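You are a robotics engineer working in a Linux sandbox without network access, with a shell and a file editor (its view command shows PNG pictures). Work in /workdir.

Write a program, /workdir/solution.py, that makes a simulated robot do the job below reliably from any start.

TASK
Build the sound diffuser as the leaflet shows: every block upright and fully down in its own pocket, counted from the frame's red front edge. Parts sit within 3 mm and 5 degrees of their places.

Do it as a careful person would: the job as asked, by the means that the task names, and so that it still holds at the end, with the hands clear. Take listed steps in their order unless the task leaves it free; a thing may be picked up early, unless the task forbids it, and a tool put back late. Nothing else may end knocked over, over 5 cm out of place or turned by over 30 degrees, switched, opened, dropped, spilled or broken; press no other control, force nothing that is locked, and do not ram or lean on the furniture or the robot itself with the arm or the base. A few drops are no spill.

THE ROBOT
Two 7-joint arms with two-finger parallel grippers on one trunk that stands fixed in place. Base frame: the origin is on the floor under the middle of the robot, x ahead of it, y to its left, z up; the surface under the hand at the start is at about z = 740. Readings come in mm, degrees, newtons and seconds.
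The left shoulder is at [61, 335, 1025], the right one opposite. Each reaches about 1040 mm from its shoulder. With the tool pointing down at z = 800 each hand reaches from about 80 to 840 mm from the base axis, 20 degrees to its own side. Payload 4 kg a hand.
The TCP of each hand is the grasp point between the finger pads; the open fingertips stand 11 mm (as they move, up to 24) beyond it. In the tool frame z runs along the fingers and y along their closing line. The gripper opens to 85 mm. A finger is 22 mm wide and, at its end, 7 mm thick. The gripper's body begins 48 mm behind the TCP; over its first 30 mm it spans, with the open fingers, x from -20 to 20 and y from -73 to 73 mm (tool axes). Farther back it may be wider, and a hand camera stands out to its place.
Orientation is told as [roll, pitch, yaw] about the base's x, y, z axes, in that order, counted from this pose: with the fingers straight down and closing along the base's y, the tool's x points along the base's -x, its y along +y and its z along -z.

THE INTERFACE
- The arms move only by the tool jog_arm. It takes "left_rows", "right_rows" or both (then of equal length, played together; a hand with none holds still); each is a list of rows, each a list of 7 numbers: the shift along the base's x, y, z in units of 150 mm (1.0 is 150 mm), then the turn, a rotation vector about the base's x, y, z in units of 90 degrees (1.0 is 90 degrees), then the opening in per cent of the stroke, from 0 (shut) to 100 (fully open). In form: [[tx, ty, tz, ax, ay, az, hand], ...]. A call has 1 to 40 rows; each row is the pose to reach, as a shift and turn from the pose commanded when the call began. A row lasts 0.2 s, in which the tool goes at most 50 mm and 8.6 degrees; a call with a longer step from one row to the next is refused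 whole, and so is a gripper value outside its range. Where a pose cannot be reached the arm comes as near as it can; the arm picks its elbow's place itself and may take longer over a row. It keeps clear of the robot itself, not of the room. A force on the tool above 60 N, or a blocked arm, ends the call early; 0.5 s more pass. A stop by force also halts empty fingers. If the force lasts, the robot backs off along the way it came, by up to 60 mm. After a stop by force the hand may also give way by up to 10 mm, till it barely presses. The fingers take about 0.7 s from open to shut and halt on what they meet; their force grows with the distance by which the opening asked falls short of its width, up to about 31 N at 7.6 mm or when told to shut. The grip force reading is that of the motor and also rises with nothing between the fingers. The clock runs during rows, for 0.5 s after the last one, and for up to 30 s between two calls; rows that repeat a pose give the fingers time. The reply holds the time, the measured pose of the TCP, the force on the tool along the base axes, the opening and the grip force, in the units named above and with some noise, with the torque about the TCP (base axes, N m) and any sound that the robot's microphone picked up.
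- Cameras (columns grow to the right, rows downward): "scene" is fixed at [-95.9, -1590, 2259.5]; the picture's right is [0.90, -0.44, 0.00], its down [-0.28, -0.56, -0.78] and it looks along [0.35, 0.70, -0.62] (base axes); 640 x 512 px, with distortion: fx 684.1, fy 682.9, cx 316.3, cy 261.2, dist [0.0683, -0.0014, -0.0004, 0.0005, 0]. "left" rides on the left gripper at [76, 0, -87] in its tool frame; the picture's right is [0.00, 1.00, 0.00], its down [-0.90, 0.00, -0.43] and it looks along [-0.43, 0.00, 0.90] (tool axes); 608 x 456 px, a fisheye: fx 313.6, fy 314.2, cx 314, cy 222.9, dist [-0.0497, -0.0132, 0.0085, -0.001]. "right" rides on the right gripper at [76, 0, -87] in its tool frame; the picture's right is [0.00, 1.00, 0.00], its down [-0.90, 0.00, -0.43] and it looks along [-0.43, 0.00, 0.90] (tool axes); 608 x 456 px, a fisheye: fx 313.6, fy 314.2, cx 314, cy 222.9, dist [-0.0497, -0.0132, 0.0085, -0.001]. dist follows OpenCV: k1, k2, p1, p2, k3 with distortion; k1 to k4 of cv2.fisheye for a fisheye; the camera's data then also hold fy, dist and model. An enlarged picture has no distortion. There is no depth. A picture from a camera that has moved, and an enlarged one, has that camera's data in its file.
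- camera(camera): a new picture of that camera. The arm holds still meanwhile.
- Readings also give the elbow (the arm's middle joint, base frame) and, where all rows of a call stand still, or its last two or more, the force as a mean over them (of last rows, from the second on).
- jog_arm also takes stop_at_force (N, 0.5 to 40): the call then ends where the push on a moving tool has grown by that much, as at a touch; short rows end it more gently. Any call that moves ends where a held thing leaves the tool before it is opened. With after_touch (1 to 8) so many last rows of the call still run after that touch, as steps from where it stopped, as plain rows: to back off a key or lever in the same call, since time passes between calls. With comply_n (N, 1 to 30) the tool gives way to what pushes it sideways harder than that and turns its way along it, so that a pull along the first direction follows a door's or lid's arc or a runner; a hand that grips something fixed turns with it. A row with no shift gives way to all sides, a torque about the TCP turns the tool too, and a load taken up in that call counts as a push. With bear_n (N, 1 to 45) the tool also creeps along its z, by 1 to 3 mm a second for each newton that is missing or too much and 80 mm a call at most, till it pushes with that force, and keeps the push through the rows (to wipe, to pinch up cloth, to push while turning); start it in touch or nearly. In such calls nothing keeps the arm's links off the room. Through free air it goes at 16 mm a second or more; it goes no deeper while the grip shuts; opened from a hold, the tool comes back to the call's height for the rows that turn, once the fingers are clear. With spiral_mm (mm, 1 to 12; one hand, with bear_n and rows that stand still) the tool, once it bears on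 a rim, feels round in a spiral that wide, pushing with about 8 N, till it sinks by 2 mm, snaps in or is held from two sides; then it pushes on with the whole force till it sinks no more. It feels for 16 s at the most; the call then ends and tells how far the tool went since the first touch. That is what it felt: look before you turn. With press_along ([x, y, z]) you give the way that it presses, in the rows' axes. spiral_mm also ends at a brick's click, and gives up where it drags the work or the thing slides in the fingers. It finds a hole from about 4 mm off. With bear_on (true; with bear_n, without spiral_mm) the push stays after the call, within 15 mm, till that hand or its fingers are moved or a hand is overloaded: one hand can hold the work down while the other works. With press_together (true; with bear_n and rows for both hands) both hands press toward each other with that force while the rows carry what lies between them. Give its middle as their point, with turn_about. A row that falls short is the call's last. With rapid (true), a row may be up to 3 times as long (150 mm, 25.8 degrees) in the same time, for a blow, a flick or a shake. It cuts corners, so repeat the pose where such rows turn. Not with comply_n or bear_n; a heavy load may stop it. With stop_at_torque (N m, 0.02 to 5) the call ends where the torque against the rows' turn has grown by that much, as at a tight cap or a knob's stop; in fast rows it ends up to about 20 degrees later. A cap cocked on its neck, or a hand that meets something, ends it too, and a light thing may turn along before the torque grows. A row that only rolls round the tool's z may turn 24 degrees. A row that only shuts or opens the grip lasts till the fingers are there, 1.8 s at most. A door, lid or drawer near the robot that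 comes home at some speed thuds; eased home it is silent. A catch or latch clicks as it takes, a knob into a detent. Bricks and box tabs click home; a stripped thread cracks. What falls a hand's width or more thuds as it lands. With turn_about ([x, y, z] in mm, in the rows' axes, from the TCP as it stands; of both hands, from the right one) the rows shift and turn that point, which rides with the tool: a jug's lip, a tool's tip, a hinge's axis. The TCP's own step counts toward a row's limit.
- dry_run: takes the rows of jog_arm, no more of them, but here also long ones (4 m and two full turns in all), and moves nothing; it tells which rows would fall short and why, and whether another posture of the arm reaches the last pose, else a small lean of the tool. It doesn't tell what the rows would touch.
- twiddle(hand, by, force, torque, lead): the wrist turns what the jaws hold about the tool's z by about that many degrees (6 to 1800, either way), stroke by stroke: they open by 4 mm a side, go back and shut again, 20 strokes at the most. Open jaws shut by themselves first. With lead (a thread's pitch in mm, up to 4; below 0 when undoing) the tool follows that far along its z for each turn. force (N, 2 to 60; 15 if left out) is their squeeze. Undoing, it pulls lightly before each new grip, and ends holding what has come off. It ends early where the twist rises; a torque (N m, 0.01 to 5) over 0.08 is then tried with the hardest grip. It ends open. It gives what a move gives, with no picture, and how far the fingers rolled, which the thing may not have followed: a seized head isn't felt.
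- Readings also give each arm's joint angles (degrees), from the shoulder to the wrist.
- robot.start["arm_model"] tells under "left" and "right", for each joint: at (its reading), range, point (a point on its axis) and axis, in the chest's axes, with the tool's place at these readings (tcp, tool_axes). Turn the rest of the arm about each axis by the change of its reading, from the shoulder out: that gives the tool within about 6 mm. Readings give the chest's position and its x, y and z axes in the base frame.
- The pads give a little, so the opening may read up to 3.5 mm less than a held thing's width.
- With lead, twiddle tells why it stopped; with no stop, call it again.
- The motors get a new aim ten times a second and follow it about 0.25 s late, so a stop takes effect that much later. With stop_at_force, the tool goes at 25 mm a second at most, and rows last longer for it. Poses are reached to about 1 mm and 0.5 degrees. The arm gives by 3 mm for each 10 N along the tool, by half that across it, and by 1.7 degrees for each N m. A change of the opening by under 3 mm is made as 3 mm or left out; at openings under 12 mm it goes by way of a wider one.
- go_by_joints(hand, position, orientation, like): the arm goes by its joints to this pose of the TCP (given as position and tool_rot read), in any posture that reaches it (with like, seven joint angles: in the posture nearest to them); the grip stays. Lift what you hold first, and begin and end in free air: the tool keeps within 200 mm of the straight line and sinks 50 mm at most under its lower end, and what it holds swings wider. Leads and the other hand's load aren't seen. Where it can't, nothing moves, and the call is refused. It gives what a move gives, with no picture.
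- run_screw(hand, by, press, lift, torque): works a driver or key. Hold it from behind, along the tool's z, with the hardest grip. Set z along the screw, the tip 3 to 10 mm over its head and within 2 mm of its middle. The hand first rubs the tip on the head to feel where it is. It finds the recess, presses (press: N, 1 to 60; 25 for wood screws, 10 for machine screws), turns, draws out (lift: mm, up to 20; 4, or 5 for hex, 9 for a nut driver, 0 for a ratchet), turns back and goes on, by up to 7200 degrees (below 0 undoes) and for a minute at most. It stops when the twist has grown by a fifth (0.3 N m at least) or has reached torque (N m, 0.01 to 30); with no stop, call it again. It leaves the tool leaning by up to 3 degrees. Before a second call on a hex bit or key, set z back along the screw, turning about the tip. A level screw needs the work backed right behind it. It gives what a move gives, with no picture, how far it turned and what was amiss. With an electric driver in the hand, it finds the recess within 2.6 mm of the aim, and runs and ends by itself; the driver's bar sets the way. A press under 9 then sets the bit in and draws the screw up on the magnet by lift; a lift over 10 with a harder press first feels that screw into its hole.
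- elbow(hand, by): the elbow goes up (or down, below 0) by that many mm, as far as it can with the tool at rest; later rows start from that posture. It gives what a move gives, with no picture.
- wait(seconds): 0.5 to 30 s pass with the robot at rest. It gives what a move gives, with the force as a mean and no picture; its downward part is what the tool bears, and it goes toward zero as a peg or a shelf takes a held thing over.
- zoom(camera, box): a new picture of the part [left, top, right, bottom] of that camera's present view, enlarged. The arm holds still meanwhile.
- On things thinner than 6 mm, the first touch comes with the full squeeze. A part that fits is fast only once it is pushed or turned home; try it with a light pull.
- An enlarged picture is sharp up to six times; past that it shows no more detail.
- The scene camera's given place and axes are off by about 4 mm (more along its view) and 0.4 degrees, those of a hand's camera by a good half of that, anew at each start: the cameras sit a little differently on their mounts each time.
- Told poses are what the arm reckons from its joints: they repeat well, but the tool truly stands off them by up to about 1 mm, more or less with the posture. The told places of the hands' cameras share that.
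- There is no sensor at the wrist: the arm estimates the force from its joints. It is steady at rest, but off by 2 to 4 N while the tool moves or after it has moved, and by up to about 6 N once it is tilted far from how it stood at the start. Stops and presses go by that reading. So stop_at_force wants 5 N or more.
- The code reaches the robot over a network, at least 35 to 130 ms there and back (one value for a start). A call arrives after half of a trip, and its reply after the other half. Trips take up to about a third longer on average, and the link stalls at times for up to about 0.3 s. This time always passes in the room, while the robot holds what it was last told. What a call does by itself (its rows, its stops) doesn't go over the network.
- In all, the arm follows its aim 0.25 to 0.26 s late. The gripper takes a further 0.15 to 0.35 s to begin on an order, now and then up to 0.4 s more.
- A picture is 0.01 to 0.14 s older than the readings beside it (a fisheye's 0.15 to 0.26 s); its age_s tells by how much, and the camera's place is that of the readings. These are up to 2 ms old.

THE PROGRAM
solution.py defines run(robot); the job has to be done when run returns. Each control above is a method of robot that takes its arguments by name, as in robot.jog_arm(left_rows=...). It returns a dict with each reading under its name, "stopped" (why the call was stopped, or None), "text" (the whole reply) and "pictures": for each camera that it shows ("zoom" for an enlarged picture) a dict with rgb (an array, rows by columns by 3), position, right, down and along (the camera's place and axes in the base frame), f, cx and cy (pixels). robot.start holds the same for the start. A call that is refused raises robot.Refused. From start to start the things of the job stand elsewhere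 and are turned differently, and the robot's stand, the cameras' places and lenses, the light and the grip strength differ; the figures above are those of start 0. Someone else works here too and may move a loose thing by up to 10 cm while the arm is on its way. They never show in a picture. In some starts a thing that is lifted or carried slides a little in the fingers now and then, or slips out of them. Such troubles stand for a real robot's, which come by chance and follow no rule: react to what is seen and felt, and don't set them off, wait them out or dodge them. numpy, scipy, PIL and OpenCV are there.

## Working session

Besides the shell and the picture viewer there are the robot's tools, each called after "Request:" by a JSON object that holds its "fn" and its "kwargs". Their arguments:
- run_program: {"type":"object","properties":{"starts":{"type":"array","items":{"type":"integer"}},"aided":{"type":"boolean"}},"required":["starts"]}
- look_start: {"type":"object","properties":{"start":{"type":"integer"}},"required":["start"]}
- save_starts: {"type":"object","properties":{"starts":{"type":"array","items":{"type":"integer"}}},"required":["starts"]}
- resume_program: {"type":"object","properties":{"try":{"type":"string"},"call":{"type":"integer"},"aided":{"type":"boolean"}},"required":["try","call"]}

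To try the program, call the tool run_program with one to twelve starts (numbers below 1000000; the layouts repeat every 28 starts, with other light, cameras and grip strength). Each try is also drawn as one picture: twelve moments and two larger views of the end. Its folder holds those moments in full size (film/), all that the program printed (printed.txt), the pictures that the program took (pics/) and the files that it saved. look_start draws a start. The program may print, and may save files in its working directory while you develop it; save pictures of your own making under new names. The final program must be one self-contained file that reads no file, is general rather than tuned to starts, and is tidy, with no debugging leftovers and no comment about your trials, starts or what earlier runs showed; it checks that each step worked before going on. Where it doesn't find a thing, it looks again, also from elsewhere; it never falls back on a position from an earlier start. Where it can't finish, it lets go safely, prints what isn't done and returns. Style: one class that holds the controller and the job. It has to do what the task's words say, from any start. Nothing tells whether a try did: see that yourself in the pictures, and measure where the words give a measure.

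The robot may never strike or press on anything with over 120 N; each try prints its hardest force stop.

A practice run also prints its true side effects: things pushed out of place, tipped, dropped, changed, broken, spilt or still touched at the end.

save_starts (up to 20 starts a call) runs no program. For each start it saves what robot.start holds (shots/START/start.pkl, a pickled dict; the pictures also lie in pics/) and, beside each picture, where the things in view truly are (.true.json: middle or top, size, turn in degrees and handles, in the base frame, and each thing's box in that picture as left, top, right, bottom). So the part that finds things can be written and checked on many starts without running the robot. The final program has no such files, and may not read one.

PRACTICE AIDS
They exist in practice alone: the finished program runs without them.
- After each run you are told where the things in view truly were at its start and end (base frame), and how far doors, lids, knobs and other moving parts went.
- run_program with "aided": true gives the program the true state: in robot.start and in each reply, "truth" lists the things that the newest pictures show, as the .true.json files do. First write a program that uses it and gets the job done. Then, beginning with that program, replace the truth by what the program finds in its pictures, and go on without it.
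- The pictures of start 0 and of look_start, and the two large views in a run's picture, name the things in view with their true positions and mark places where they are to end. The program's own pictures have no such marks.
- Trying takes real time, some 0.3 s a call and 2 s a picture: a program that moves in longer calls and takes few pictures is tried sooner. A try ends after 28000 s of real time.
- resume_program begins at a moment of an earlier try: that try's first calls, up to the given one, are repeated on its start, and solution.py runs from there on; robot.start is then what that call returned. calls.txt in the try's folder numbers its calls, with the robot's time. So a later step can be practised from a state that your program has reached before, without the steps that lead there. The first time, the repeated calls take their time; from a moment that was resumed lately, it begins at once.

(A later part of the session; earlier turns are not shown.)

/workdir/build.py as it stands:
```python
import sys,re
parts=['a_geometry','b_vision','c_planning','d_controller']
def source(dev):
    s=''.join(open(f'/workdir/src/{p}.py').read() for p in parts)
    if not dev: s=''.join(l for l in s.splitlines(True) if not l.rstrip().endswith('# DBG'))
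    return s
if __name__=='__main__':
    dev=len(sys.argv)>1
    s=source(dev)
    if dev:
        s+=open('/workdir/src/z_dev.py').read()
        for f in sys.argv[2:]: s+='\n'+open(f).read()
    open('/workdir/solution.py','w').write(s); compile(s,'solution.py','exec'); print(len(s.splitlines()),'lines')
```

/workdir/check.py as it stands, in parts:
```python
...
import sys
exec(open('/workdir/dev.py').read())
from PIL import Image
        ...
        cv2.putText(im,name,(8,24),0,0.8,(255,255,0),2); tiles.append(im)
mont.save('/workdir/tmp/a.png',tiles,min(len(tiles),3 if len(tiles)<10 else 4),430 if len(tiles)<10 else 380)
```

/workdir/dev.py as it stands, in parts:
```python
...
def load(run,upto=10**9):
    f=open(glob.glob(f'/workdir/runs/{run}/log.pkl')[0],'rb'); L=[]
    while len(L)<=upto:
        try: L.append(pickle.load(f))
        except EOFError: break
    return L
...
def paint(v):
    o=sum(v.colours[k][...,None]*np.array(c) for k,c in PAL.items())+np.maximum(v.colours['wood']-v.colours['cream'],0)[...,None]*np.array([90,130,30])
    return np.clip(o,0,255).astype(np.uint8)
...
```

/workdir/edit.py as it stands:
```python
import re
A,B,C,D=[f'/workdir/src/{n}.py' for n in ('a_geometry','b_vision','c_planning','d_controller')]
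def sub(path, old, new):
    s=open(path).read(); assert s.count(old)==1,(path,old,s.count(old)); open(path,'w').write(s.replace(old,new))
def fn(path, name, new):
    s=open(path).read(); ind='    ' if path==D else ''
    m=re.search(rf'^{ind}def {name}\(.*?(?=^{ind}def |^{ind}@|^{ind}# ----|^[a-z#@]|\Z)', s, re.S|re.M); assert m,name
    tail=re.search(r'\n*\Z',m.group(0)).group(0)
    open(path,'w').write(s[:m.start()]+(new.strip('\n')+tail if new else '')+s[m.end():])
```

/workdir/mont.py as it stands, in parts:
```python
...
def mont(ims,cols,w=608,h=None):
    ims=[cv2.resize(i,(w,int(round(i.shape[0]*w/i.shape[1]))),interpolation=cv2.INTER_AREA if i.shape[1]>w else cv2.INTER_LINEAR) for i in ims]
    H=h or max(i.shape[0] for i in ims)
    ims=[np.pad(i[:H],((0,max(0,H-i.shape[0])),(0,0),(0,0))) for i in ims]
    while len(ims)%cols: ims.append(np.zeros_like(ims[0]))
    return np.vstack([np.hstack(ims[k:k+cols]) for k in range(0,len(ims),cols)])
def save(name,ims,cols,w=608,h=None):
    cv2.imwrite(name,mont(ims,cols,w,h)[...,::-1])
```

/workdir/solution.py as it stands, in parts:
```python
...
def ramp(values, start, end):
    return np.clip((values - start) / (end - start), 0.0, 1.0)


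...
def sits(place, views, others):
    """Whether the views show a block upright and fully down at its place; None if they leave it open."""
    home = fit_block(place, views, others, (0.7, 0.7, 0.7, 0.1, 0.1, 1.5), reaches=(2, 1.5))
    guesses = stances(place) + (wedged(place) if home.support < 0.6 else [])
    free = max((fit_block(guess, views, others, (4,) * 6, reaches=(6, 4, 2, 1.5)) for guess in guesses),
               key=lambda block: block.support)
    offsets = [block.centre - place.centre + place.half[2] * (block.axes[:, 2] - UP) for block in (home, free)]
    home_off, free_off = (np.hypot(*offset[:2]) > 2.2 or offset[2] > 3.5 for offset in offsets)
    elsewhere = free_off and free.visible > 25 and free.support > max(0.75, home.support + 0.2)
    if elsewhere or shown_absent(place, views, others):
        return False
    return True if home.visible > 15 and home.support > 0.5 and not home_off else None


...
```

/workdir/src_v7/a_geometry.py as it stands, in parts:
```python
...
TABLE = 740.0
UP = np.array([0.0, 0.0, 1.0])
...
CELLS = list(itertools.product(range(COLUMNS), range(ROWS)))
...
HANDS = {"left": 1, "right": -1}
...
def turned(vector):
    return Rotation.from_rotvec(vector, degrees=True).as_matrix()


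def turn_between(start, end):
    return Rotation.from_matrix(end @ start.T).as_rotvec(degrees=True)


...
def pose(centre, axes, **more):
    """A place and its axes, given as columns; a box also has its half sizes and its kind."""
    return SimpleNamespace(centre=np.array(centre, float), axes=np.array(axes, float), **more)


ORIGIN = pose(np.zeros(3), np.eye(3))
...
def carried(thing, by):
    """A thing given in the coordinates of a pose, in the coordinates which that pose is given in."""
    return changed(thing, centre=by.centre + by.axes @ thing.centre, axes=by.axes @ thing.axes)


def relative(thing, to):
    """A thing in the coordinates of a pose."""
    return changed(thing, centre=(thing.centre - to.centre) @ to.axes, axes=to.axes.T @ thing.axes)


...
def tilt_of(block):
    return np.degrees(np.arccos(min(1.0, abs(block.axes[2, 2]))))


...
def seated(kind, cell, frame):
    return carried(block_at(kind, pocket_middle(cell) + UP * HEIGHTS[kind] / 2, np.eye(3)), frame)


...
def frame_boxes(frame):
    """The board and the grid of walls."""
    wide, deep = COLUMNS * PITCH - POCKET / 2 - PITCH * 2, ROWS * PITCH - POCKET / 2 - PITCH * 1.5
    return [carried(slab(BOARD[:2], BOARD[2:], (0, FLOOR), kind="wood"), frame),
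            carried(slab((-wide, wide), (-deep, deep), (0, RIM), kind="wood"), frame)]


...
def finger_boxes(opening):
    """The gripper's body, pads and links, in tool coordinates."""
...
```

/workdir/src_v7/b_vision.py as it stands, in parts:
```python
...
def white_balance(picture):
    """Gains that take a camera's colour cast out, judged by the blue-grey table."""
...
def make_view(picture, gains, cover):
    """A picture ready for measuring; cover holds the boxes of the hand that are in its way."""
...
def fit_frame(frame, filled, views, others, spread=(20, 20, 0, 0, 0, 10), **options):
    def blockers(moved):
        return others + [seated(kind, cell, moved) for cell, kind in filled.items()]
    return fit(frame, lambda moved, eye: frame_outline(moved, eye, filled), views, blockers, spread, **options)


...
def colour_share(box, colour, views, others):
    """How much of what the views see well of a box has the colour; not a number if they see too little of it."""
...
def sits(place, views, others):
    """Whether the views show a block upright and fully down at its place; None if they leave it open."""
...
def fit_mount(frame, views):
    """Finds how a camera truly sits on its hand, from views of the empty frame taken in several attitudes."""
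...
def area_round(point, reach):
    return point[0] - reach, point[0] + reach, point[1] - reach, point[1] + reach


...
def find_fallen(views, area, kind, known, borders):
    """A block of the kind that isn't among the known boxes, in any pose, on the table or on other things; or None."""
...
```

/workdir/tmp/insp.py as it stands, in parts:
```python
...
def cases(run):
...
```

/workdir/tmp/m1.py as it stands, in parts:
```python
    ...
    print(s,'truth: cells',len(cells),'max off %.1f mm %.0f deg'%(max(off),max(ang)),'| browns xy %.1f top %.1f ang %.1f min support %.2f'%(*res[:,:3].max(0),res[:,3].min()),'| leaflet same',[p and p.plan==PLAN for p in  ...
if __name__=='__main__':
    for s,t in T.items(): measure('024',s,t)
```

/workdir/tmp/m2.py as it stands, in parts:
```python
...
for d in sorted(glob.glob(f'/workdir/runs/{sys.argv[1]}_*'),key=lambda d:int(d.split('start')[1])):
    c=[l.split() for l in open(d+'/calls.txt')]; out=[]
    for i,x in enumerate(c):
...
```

```bash
cd /workdir && cat > tmp/m3.py <<'E'
exec(open('/workdir/dev.py').read())
import json
from PIL import Image
def pics_of(run):
    d=f'/workdir/runs/{run}'
    fs=sorted(glob.glob(d+'/pics/*.png'),key=lambda f:int(os.path.basename(f).split('_')[0]))[3:]
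    cs=[int(l.split()[0]) for l in open(d+'/calls.txt') if l.split()[3] in('camera','zoom')]
    return dict(zip(cs,fs))
def pic(f):
    p=json.load(open(f[:-3]+'json')); p['rgb']=np.array(Image.open(f).convert('RGB')); return p
if __name__=='__main__':
    P=pics_of(sys.argv[1]); tiles=[]
    for n in map(int,sys.argv[2:]):
        im=np.ascontiguousarray(pic(P[n])['rgb']); cv2.putText(im,str(n),(8,24),0,0.8,(255,255,0),2); tiles.append(im)
    mont.save('/workdir/tmp/a.png',tiles,3,500)
E
python3 tmp/m3.py 025_start1024 541 544 546 548 554 561
```

```text
(no output)
```

View /workdir/tmp/a.png

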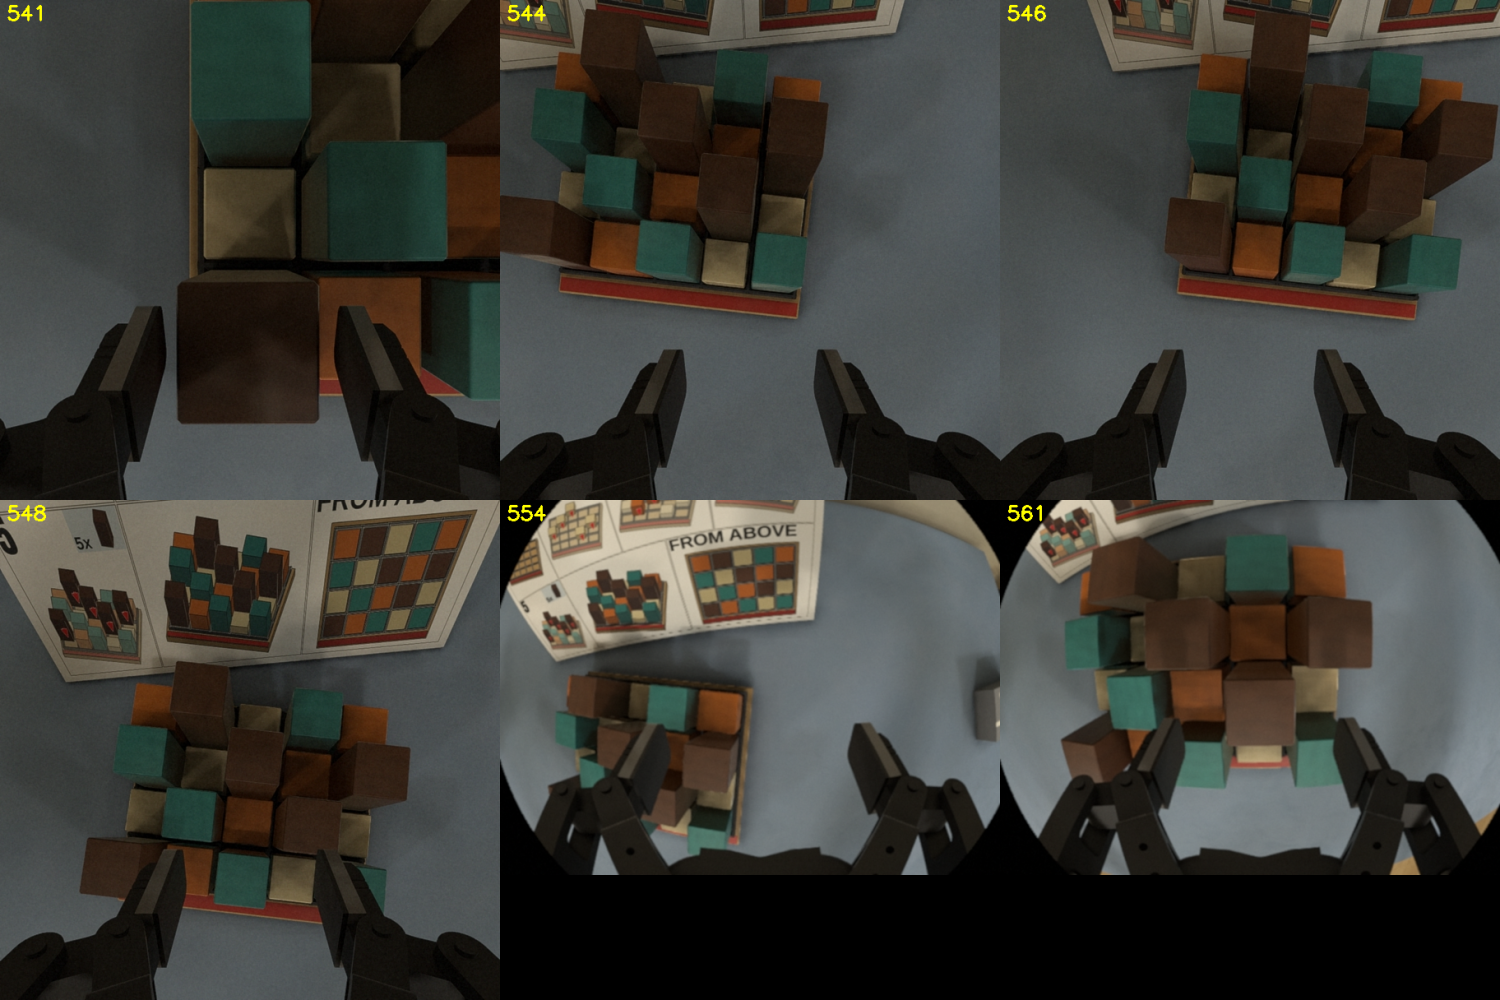

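```bash
cd /workdir && cat > tmp/m4.py <<'E'
exec(open('/workdir/tmp/m3.py').read().split("if __name__")[0])
CAM=pose([76,0,-87],Rotation.from_matrix(np.column_stack([[0,1,0],[-.9,0,-.43],[-.43,0,.9]])).as_matrix())
def tool_of(f):
    p=json.load(open(f[:-3]+'json')); return p
def view_of(f,gains,opening,mount=None,full=None):
    p=pic(f); v=make_view(p,gains,[])
    if mount is not None: v.camera=carried(mount,v.told)
    return v
def setup(run,guess):
    P=pics_of(run); d=f'/workdir/runs/{run}/pics'
    g={h:white_balance(pic(f'{d}/000_{h}.png')) for h in HANDS}
    ns=sorted(P); z=[n for n in ns if 'zoom' in P[n]][:8]
    first='left' if 'left' in P[ns[ns.index(z[0])-1]] else 'right'; order=[first,'left' if first=='right' else 'right']
    m={}; fr=guess
    for h,zz in zip(order,(z[:4],z[4:])):
        vs=[view_of(P[n],g[h],85) for n in zz]; m[h]=fit_mount(fr,vs); fr=fit_frame(fr,{},vs,[])
    return P,g,m,fr
if __name__=='__main__':
    ax=turned(UP*-96); P,g,m,fr=setup('025_start1024',pose(np.array([699,-164,TABLE])+7*ax[:,1],ax))
    print(fr.centre,fr.support,{h:(m[h].centre,turn_between(np.eye(3),m[h].axes)) for h in m})
    h='left' if 'left' in P[533] else 'right'; print(h)
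    vs=[view_of(P[n],g[h],52,m[h]) for n in (544,546,548)]
    for v in vs:
        zc=v.told; print(zc.centre)
    f2=fit_frame(fr,PLAN,vs,[],spread=(10,10,1,0,0,5)); print(f2.centre,f2.support)
    bl={c:seated(PLAN[c],c,f2) for c in CELLS}
    for c in CELLS:
        o=[b for k,b in bl.items() if k!=c]+frame_boxes(f2)
        print(c,PLAN[c],sits(bl[c],vs,o),'own %.2f table %.2f'%(colour_share(bl[c],PLAN[c],vs,o),colour_share(bl[c],'table',vs,o)))
    mont.save('/workdir/tmp/a.png',[paint(v) for v in vs],3,500)
E
python3 tmp/m4.py
```

```text
[ 705.6  -163.64  740.  ] 0.7145754198695918 {'left': (array([-0.88, -1.21,  0.7 ]), array([ 0.1 ,  0.19, -0.1 ])), 'right': (array([-0.1 ,  0.69,  7.98]), array([ 0.06, -0.01, -0.05]))}
left
[ 588.4 -225.2 1085.8]
[ 589.2 -105.2 1085.7]
[ 669.  -165.2 1088.6]
[ 706.56 -165.28  739.35] 0.7225957585819932
(0, 0) brown True own 0.98 table 0.00
(0, 1) cream True own 0.55 table 0.00
(0, 2) teal True own 0.82 table 0.00
(0, 3) orange True own 1.00 table 0.00
(1, 0) orange True own 0.84 table 0.00
(1, 1) teal True own 1.00 table 0.00
  seat cream [ 0.14 -0.13  0.03] 0.06 65 free [-13.26   1.2    6.16] 94.57 0.08
(1, 2) cream None own 0.01 table 0.00
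  seat brown [-0.08  0.15  0.09] 0.49 114 free [1.35 0.02 0.22] 2.42 0.55
(1, 3) brown None own 0.70 table 0.00
(2, 0) teal True own 1.00 table 0.00
(2, 1) orange True own 1.00 table 0.00
(2, 2) brown True own 0.95 table 0.00
  seat cream [-0.13 -0.12 -0.07] 0.15 44 free [ 3.96 -0.99  0.05] 91.33 0.22
(2, 3) cream None own 0.15 table 0.00
(3, 0) cream True own 0.91 table 0.00
(3, 1) brown True own 0.98 table 0.00
  seat orange [ 0.09 -0.13 -0.05] 0.51 69 free [ 1.61 -1.59 -3.01] 1.32 0.75
(3, 2) orange False own 1.00 table 0.00
(3, 3) teal True own 0.88 table 0.00
(4, 0) teal True own 0.73 table 0.00
  seat cream [-0.31  0.08 -0.03] 0.65 60 free [ -3.49 -18.71 -17.68] 91.4 0.57
(4, 1) cream True own 0.51 table 0.00
  seat brown [-0.34  0.29 -0.33] 0.58 107 free [-2.    0.79  1.57] 1.14 0.55
(4, 2) brown True own 0.81 table 0.00
  seat orange [-0.02 -0.26  0.16] 0.66 50 free [ 2.77 -1.47 -2.57] 2.6 0.79
(4, 3) orange True own 1.00 table 0.00
```

```bash
cd /workdir && grep -h -B1 -E "unseated|not seated" runs/01[89]_*/debug.txt runs/02[0-3]_*/debug.txt 2>/dev/null | grep -v '^--' | sed -E 's/^(\[[0-9]+\])*//; s/ +/ /g' | paste - - | cut -c1-150 | head -40; echo; cat tmp/t3.py; cat > tmp/m5.py <<'E'
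exec(open('/workdir/tmp/m4.py').read().split("if __name__")[0])
ax=turned(UP*-96); P,g,m,fr=setup('025_start1024',pose(np.array([699,-164,TABLE])+7*ax[:,1],ax))
def hv(n):
    h='left' if 'left' in P[n] else 'right'; v=view_of(P[n],g[h],85,m[h]); v.hand=h
    tool=carried(relative(ORIGIN,CAM),v.told); v.cover=[carried(b,tool) for b in finger_boxes(85)]; return v
vs=[hv(n) for n in (552,554,556,558)]; print([v.hand for v in vs])
filled={c:k for c,k in PLAN.items() if c!=(3,2)}
f2=fit_frame(fr,filled,vs,[],spread=(10,10,1,0,0,5)); print(f2.centre,f2.support)
known=[seated(k,c,f2) for c,k in filled.items()]+frame_boxes(f2)
borders=np.array([[-1,0,265],[1,0,-1000],[0,1,-800],[0,-1,-800.]])
b=find_fallen(vs,area_round(f2.centre,300),'orange',known,borders); pl=seated('orange',(3,2),f2)
print(b and (b.centre-pl.centre,tilt_of(b)), sits(pl,vs,known))
E
python3 tmp/m5.py
```

```text
 seat brown [ 0.04 -0.06 -0.02] 0.49 100 free [ 0.8 -0.93 -0.8 ] 5.15 0.64	unseated (3, 1) None
 seat brown [ 0.1 -0.01 0.07] 0.02 111 free [-0.53 0.51 -0.4 ] 0.37 0.01	unseated (4, 2) False
 seat teal [ 0.1 -0.01 0.1 ] 0.1 99 free [ -0.25 -16.79 1.6 ] 13.25 0.87	unseated (0, 2) False
 seat teal [-0.05 0.09 -0.01] 0.56 31 free [-0.71 2.33 -2.5 ] 0.89 0.8	not seated (1, 1)

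exec(open('/workdir/tmp/insp.py').read())
def dbg(*a): pass
for run in sys.argv[1:]:
  for run,ns,k,frame,filled,views in cases(run):
    blocks={c:seated(kk,c,frame) for c,kk in filled.items()}
    line_=[]; t0=time.time()
    for c,p in blocks.items():
        others=frame_boxes(frame)+[b for cc,b in blocks.items() if cc!=c]
        s=sits(p,views,others)
        if s is not True: line_.append(f"{p.kind[0]}{c[0]}{c[1]} {s}")
    print(run,ns[0],k,' | '.join(line_),f"{time.time()-t0:.1f}s",flush=True)Traceback (most recent call last):
  File "/workdir/tmp/m5.py", line 1, in <module>
    exec(open('/workdir/tmp/m4.py').read().split("if __name__")[0])
    ~~~~^^^^^^^^^^^^^^^^^^^^^^^^^^^^^^^^^^^^^^^^^^^^^^^^^^^^^^^^^^^
  File "<string>", line 1
    exec(open('/workdir/tmp/m3.py').read().split("
                                                 ^
SyntaxError: unterminated string literal (detected at line 1)
```

```bash
cd /workdir && python3 - <<'E'
s3=open('tmp/m3.py').read().split("if __name__")[0]
s4=open('tmp/m4.py').read().split("\n",1)[1].split("if __name__")[0]
open('tmp/mlib.py','w').write(s3+s4)
s=open('tmp/m5.py').read().split("\n",1)[1]
open('tmp/m5.py','w').write("exec(open('/workdir/tmp/mlib.py').read())\n"+s)
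E
python3 tmp/m5.py; grep -A8 "not seated" runs/023_start199/debug.txt | cut -c1-170; cat tmp/insp.py
```

```text
['right', 'right', 'right', 'right']
[ 705.64 -162.84  739.82] 0.5747664669271001
  fallen orange [ 723.64 -210.84  820.  ] [ 714.1  -207.53  799.59] 87.31 704.31 0.51 50 False
  fallen orange [ 891.64 -108.84  784.  ] [ 904.48 -118.65  780.18] 36.47 -461.52 0.14 133 False
  seat orange [-0.14  0.14 -0.06] 0.4 53 free [0.34 1.21 1.39] 1.45 0.45
(array([-9.38,  3.55, 13.77]), np.float64(87.30963241871059)) None
not seated (1, 1)
[426][428][430][432]  fallen teal [ 446.5 -172.6  808. ] [ 451.79 -182.03  797.68] 14.82 990.5 0.69 69 False
found teal [ 451.79 -182.03  797.68] 14.82 0.69 False
missing []
650 teal [ 451.79 -182.03  797.68] -> None left 15 0 -87 None 1.67
[437]  look [0.04 1.46 0.54] 72.0
  width 40.0
stopped in row 7 (left hand): the force on the tool changed by as much [530.5  50.  833.8]
  set down [530.  50. 779.] 0.0 3.07 0 0
# collect inspections (three FRAME_ZOOM views in a row) with truth
exec(open('dev.py').read())
def inspections(run):
    L=load(run); m=mounts_of(run); out=[]
    z=[n for n,(name,kw,r) in enumerate(L) if name in('camera','zoom')]
    for a,b,c in zip(z,z[1:],z[2:]):
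        if a>50 and all(L[n][0]=='zoom' and L[n][1]['box']==FRAME_ZOOM for n in (a,b,c)): out.append((a,b,c))
    return L,m,out
def cases(run):
    L,m,out=inspections(run); t=open(f'runs/{run}/debug.txt').read(); res=[]
    for ns in out:
        i=t.find(f'[{ns[0]}]'); ks=re.findall(r'\d+ (cream|orange|teal|brown) \[[^\]]*\] -> \(',t[:i])
        if not ks: continue
        k=max(ks,key=list(HEIGHTS).index); order=list(HEIGHTS)[:list(HEIGHTS).index(k)+1]
        views=[V(L,n,m) for n in ns]
        fr=None
        for n in range(ns[-1],0,-1):
            f=[x for x in L[n][2].get('truth') or [] if 'frame' in x['name']]
            if f: fr=f[0]; break
        R=turned(UP*fr['yaw']); frame=pose(np.array([*fr['centre'][:2],TABLE])+7*R[:,1],R)
        filled={c:kk for c,kk in PLAN.items() if kk in order}
        frame=fit_frame(frame,filled,views,[],spread=(10,10,1,0,0,5))
        res.append((run,ns,k,frame,filled,views))
    return res
```

```bash
cd /workdir && python3 - <<'E'
import re,glob,numpy as np
rows=[];n=0
for f in sorted(glob.glob('runs/01[2389]_*/debug.txt')+glob.glob('runs/02[0-3]_*/debug.txt')):
    for m in re.finditer(r'seat (\w+) \[([^\]]*)\] ([\d.]+) (\d+) free \[([^\]]*)\] ([\d.]+) ([\d.]+)',open(f).read()):
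        n+=1; o=np.array(m[5].split(),float); hs,fs=float(m[3]),float(m[7])
        if (np.hypot(*o[:2])>2.2 or o[2]>3.5) and fs>0.68 and fs>hs+0.12: print(f.split('/')[1],m[1],'home',hs,m[4],'free',o,'lat %.1f'%np.hypot(*o[:2]),'ang',m[6],fs)
print(n)
E
```

```text
012_start6 cream home 0.52 34 free [ 4.29 -1.11  5.58] lat 4.4 ang 3.79 0.75
019_start112 cream home 0.55 35 free [-3.46  0.37 -2.47] lat 3.5 ang 90.6 0.75
019_start113 cream home 0.44 27 free [-2.67  0.52 -1.97] lat 2.7 ang 12.86 0.71
019_start115 cream home 0.47 35 free [0.54 5.13 2.87] lat 5.2 ang 91.44 0.71
019_start118 cream home 0.5 26 free [-3.33 -0.15 -1.88] lat 3.3 ang 90.39 0.74
019_start119 cream home 0.43 28 free [-19.98  -2.14   4.  ] lat 20.1 ang 97.74 0.69
019_start121 cream home 0.48 34 free [4.22 2.2  5.99] lat 4.8 ang 2.8 0.73
019_start121 teal home 0.1 99 free [ -0.25 -16.79   1.6 ] lat 16.8 ang 13.25 0.87
023_start199 cream home 0.46 29 free [-21.34  -3.45   2.4 ] lat 21.6 ang 179.58 0.73
023_start199 teal home 0.56 31 free [-0.71  2.33 -2.5 ] lat 2.4 ang 0.89 0.8
023_start202 cream home 0.59 35 free [ 4.19 -1.61  6.42] lat 4.5 ang 2.39 0.72
023_start92 cream home 0.44 34 free [ 3.93 -1.27  4.94] lat 4.1 ang 3.67 0.74
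1093
```

```bash
cd /workdir && cat > tmp/t10.py <<'E'
exec(open('/workdir/tmp/insp.py').read())
last=[None]
def dbg(*a): last[0]=a
for run in sys.argv[1:]:
  L=load(run)
  for run,ns,k,frame,filled,views in cases(run):
    blocks={c:seated(kk,c,frame) for c,kk in filled.items()}
    for c,p in blocks.items():
        others=frame_boxes(frame)+[b for cc,b in blocks.items() if cc!=c]; last[0]=None
        s=sits(p,views,others); a=last[0]
        tr=[t for t in views[-1].truth or [] if t['name'].startswith(p.kind)]
        d=min([np.linalg.norm(np.array(t['centre'])-p.centre) for t in tr],default=-1)
        if a and a[8]>0.65 and a[8]>a[3]+0.15 and (np.hypot(*a[6][:2])>2.2 or a[6][2]>3.5): print(run,ns[0],p.kind,c,s,'home %.2f'%a[3],'free',a[6],'ang %.0f sup %.2f'%(a[7],a[8]),'truth dist %.1f'%d,flush=True)
E
R=($(ls runs | grep -E '^01[48]_')); echo ${R[@]}; (timeout 560 python3 tmp/t10.py ${R[@]:0:$((${#R[@]}/2))} > tmp/o1.txt 2>&1 & timeout 560 python3 tmp/t10.py ${R[@]:$((${#R[@]}/2))} > tmp/o2.txt 2>&1; wait); cat tmp/o1.txt tmp/o2.txt | cut -c1-170 | awk '!s[$1 $3 $4 $5]++' | head -30
```

```text
018_start12 018_start13 018_start145 018_start28 018_start31 018_start4 018_start69 018_start95
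018_start13 512 orange (1, 0) False home 0.43 free [-2.06 12.51  2.43] ang 180 sup 0.87 truth dist 7.8
018_start69 932 orange (4, 3) False home 0.15 free [  3.63 -34.52  -4.32] ang 46 sup 0.84 truth dist 16.0
```

```bash
cd /workdir && python3 - <<'E'
from edit import *
sub(B,'''    elsewhere = free_off and free.visible > 25 and free.support > max(0.75, home.support + 0.2)
''','''    lead = 0.2 + 0.2 * ramp(np.linalg.norm(offsets[1]), 10, 6)  # a pose close to the seat may win by chance
    elsewhere = free_off and free.visible > 25 and free.support > max(0.75, home.support + lead)
''')
E
python3 build.py && cp -r src src_v8 && cp solution.py tmp/solution_v8.py; python3 tmp/m4.py | grep -E "\(3, 2\)|False"; (timeout 560 python3 tmp/t10.py 018_start13 018_start69 019_start121 > tmp/o1.txt 2>&1 & timeout 560 python3 tmp/t3.py $(ls runs | grep ^023_) > tmp/o2.txt 2>&1; wait); cut -c1-150 tmp/o1.txt | awk '!s[$1 $3 $4 $5]++'; wc -l < tmp/o2.txt; grep -c False tmp/o2.txt; diff tmp/solution_v7.py solution.py; awk 'length>120' solution.py | wc -l
```

```text
1639 lines
(3, 2) orange True own 1.00 table 0.00
018_start13 512 orange (1, 0) False home 0.43 free [-2.06 12.51  2.43] ang 180 sup 0.87 truth dist 7.8
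018_start69 932 orange (4, 3) False home 0.15 free [  3.63 -34.52  -4.32] ang 46 sup 0.84 truth dist 16.0
019_start121 524 teal (0, 2) False home 0.09 free [ -0.19 -16.79   1.69] ang 13 sup 0.86 truth dist 8.1
59
8
549c549,550
<     elsewhere = free_off and free.visible > 25 and free.support > max(0.75, home.support + 0.2)
---
>     lead = 0.2 + 0.2 * ramp(np.linalg.norm(offsets[1]), 10, 6)  # a pose close to the seat may win by chance
>     elsewhere = free_off and free.visible > 25 and free.support > max(0.75, home.support + lead)
0
```

```bash
cd /workdir && grep False tmp/o2.txt | cut -c1-170; for r in $(grep False tmp/o2.txt | cut -d' ' -f1 | uniq); do echo $r $(grep -c unseated runs/$r/debug.txt); done
```

```text
023_start121 327 orange o32 False 0.9s
023_start199 461 teal t11 False 1.2s
023_start202 318 teal t33 False | t02 False | t20 False | t40 False 2.3s
023_start209 316 teal t33 False | t02 False | t11 False | t20 False | t40 False 3.1s
023_start209 340 teal t33 False | t02 False | t11 False | t20 False | t40 False 3.4s
023_start209 388 teal t33 False | t02 False | t11 False | t20 False 2.7s
023_start255 184 orange o03 False | o43 False | o32 False | o21 False | o10 False 2.4s
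023_start92 487 teal t20 False 1.1s
023_start121 0
023_start199 0
023_start202 0
023_start209 0
023_start255 0
023_start92 0
```

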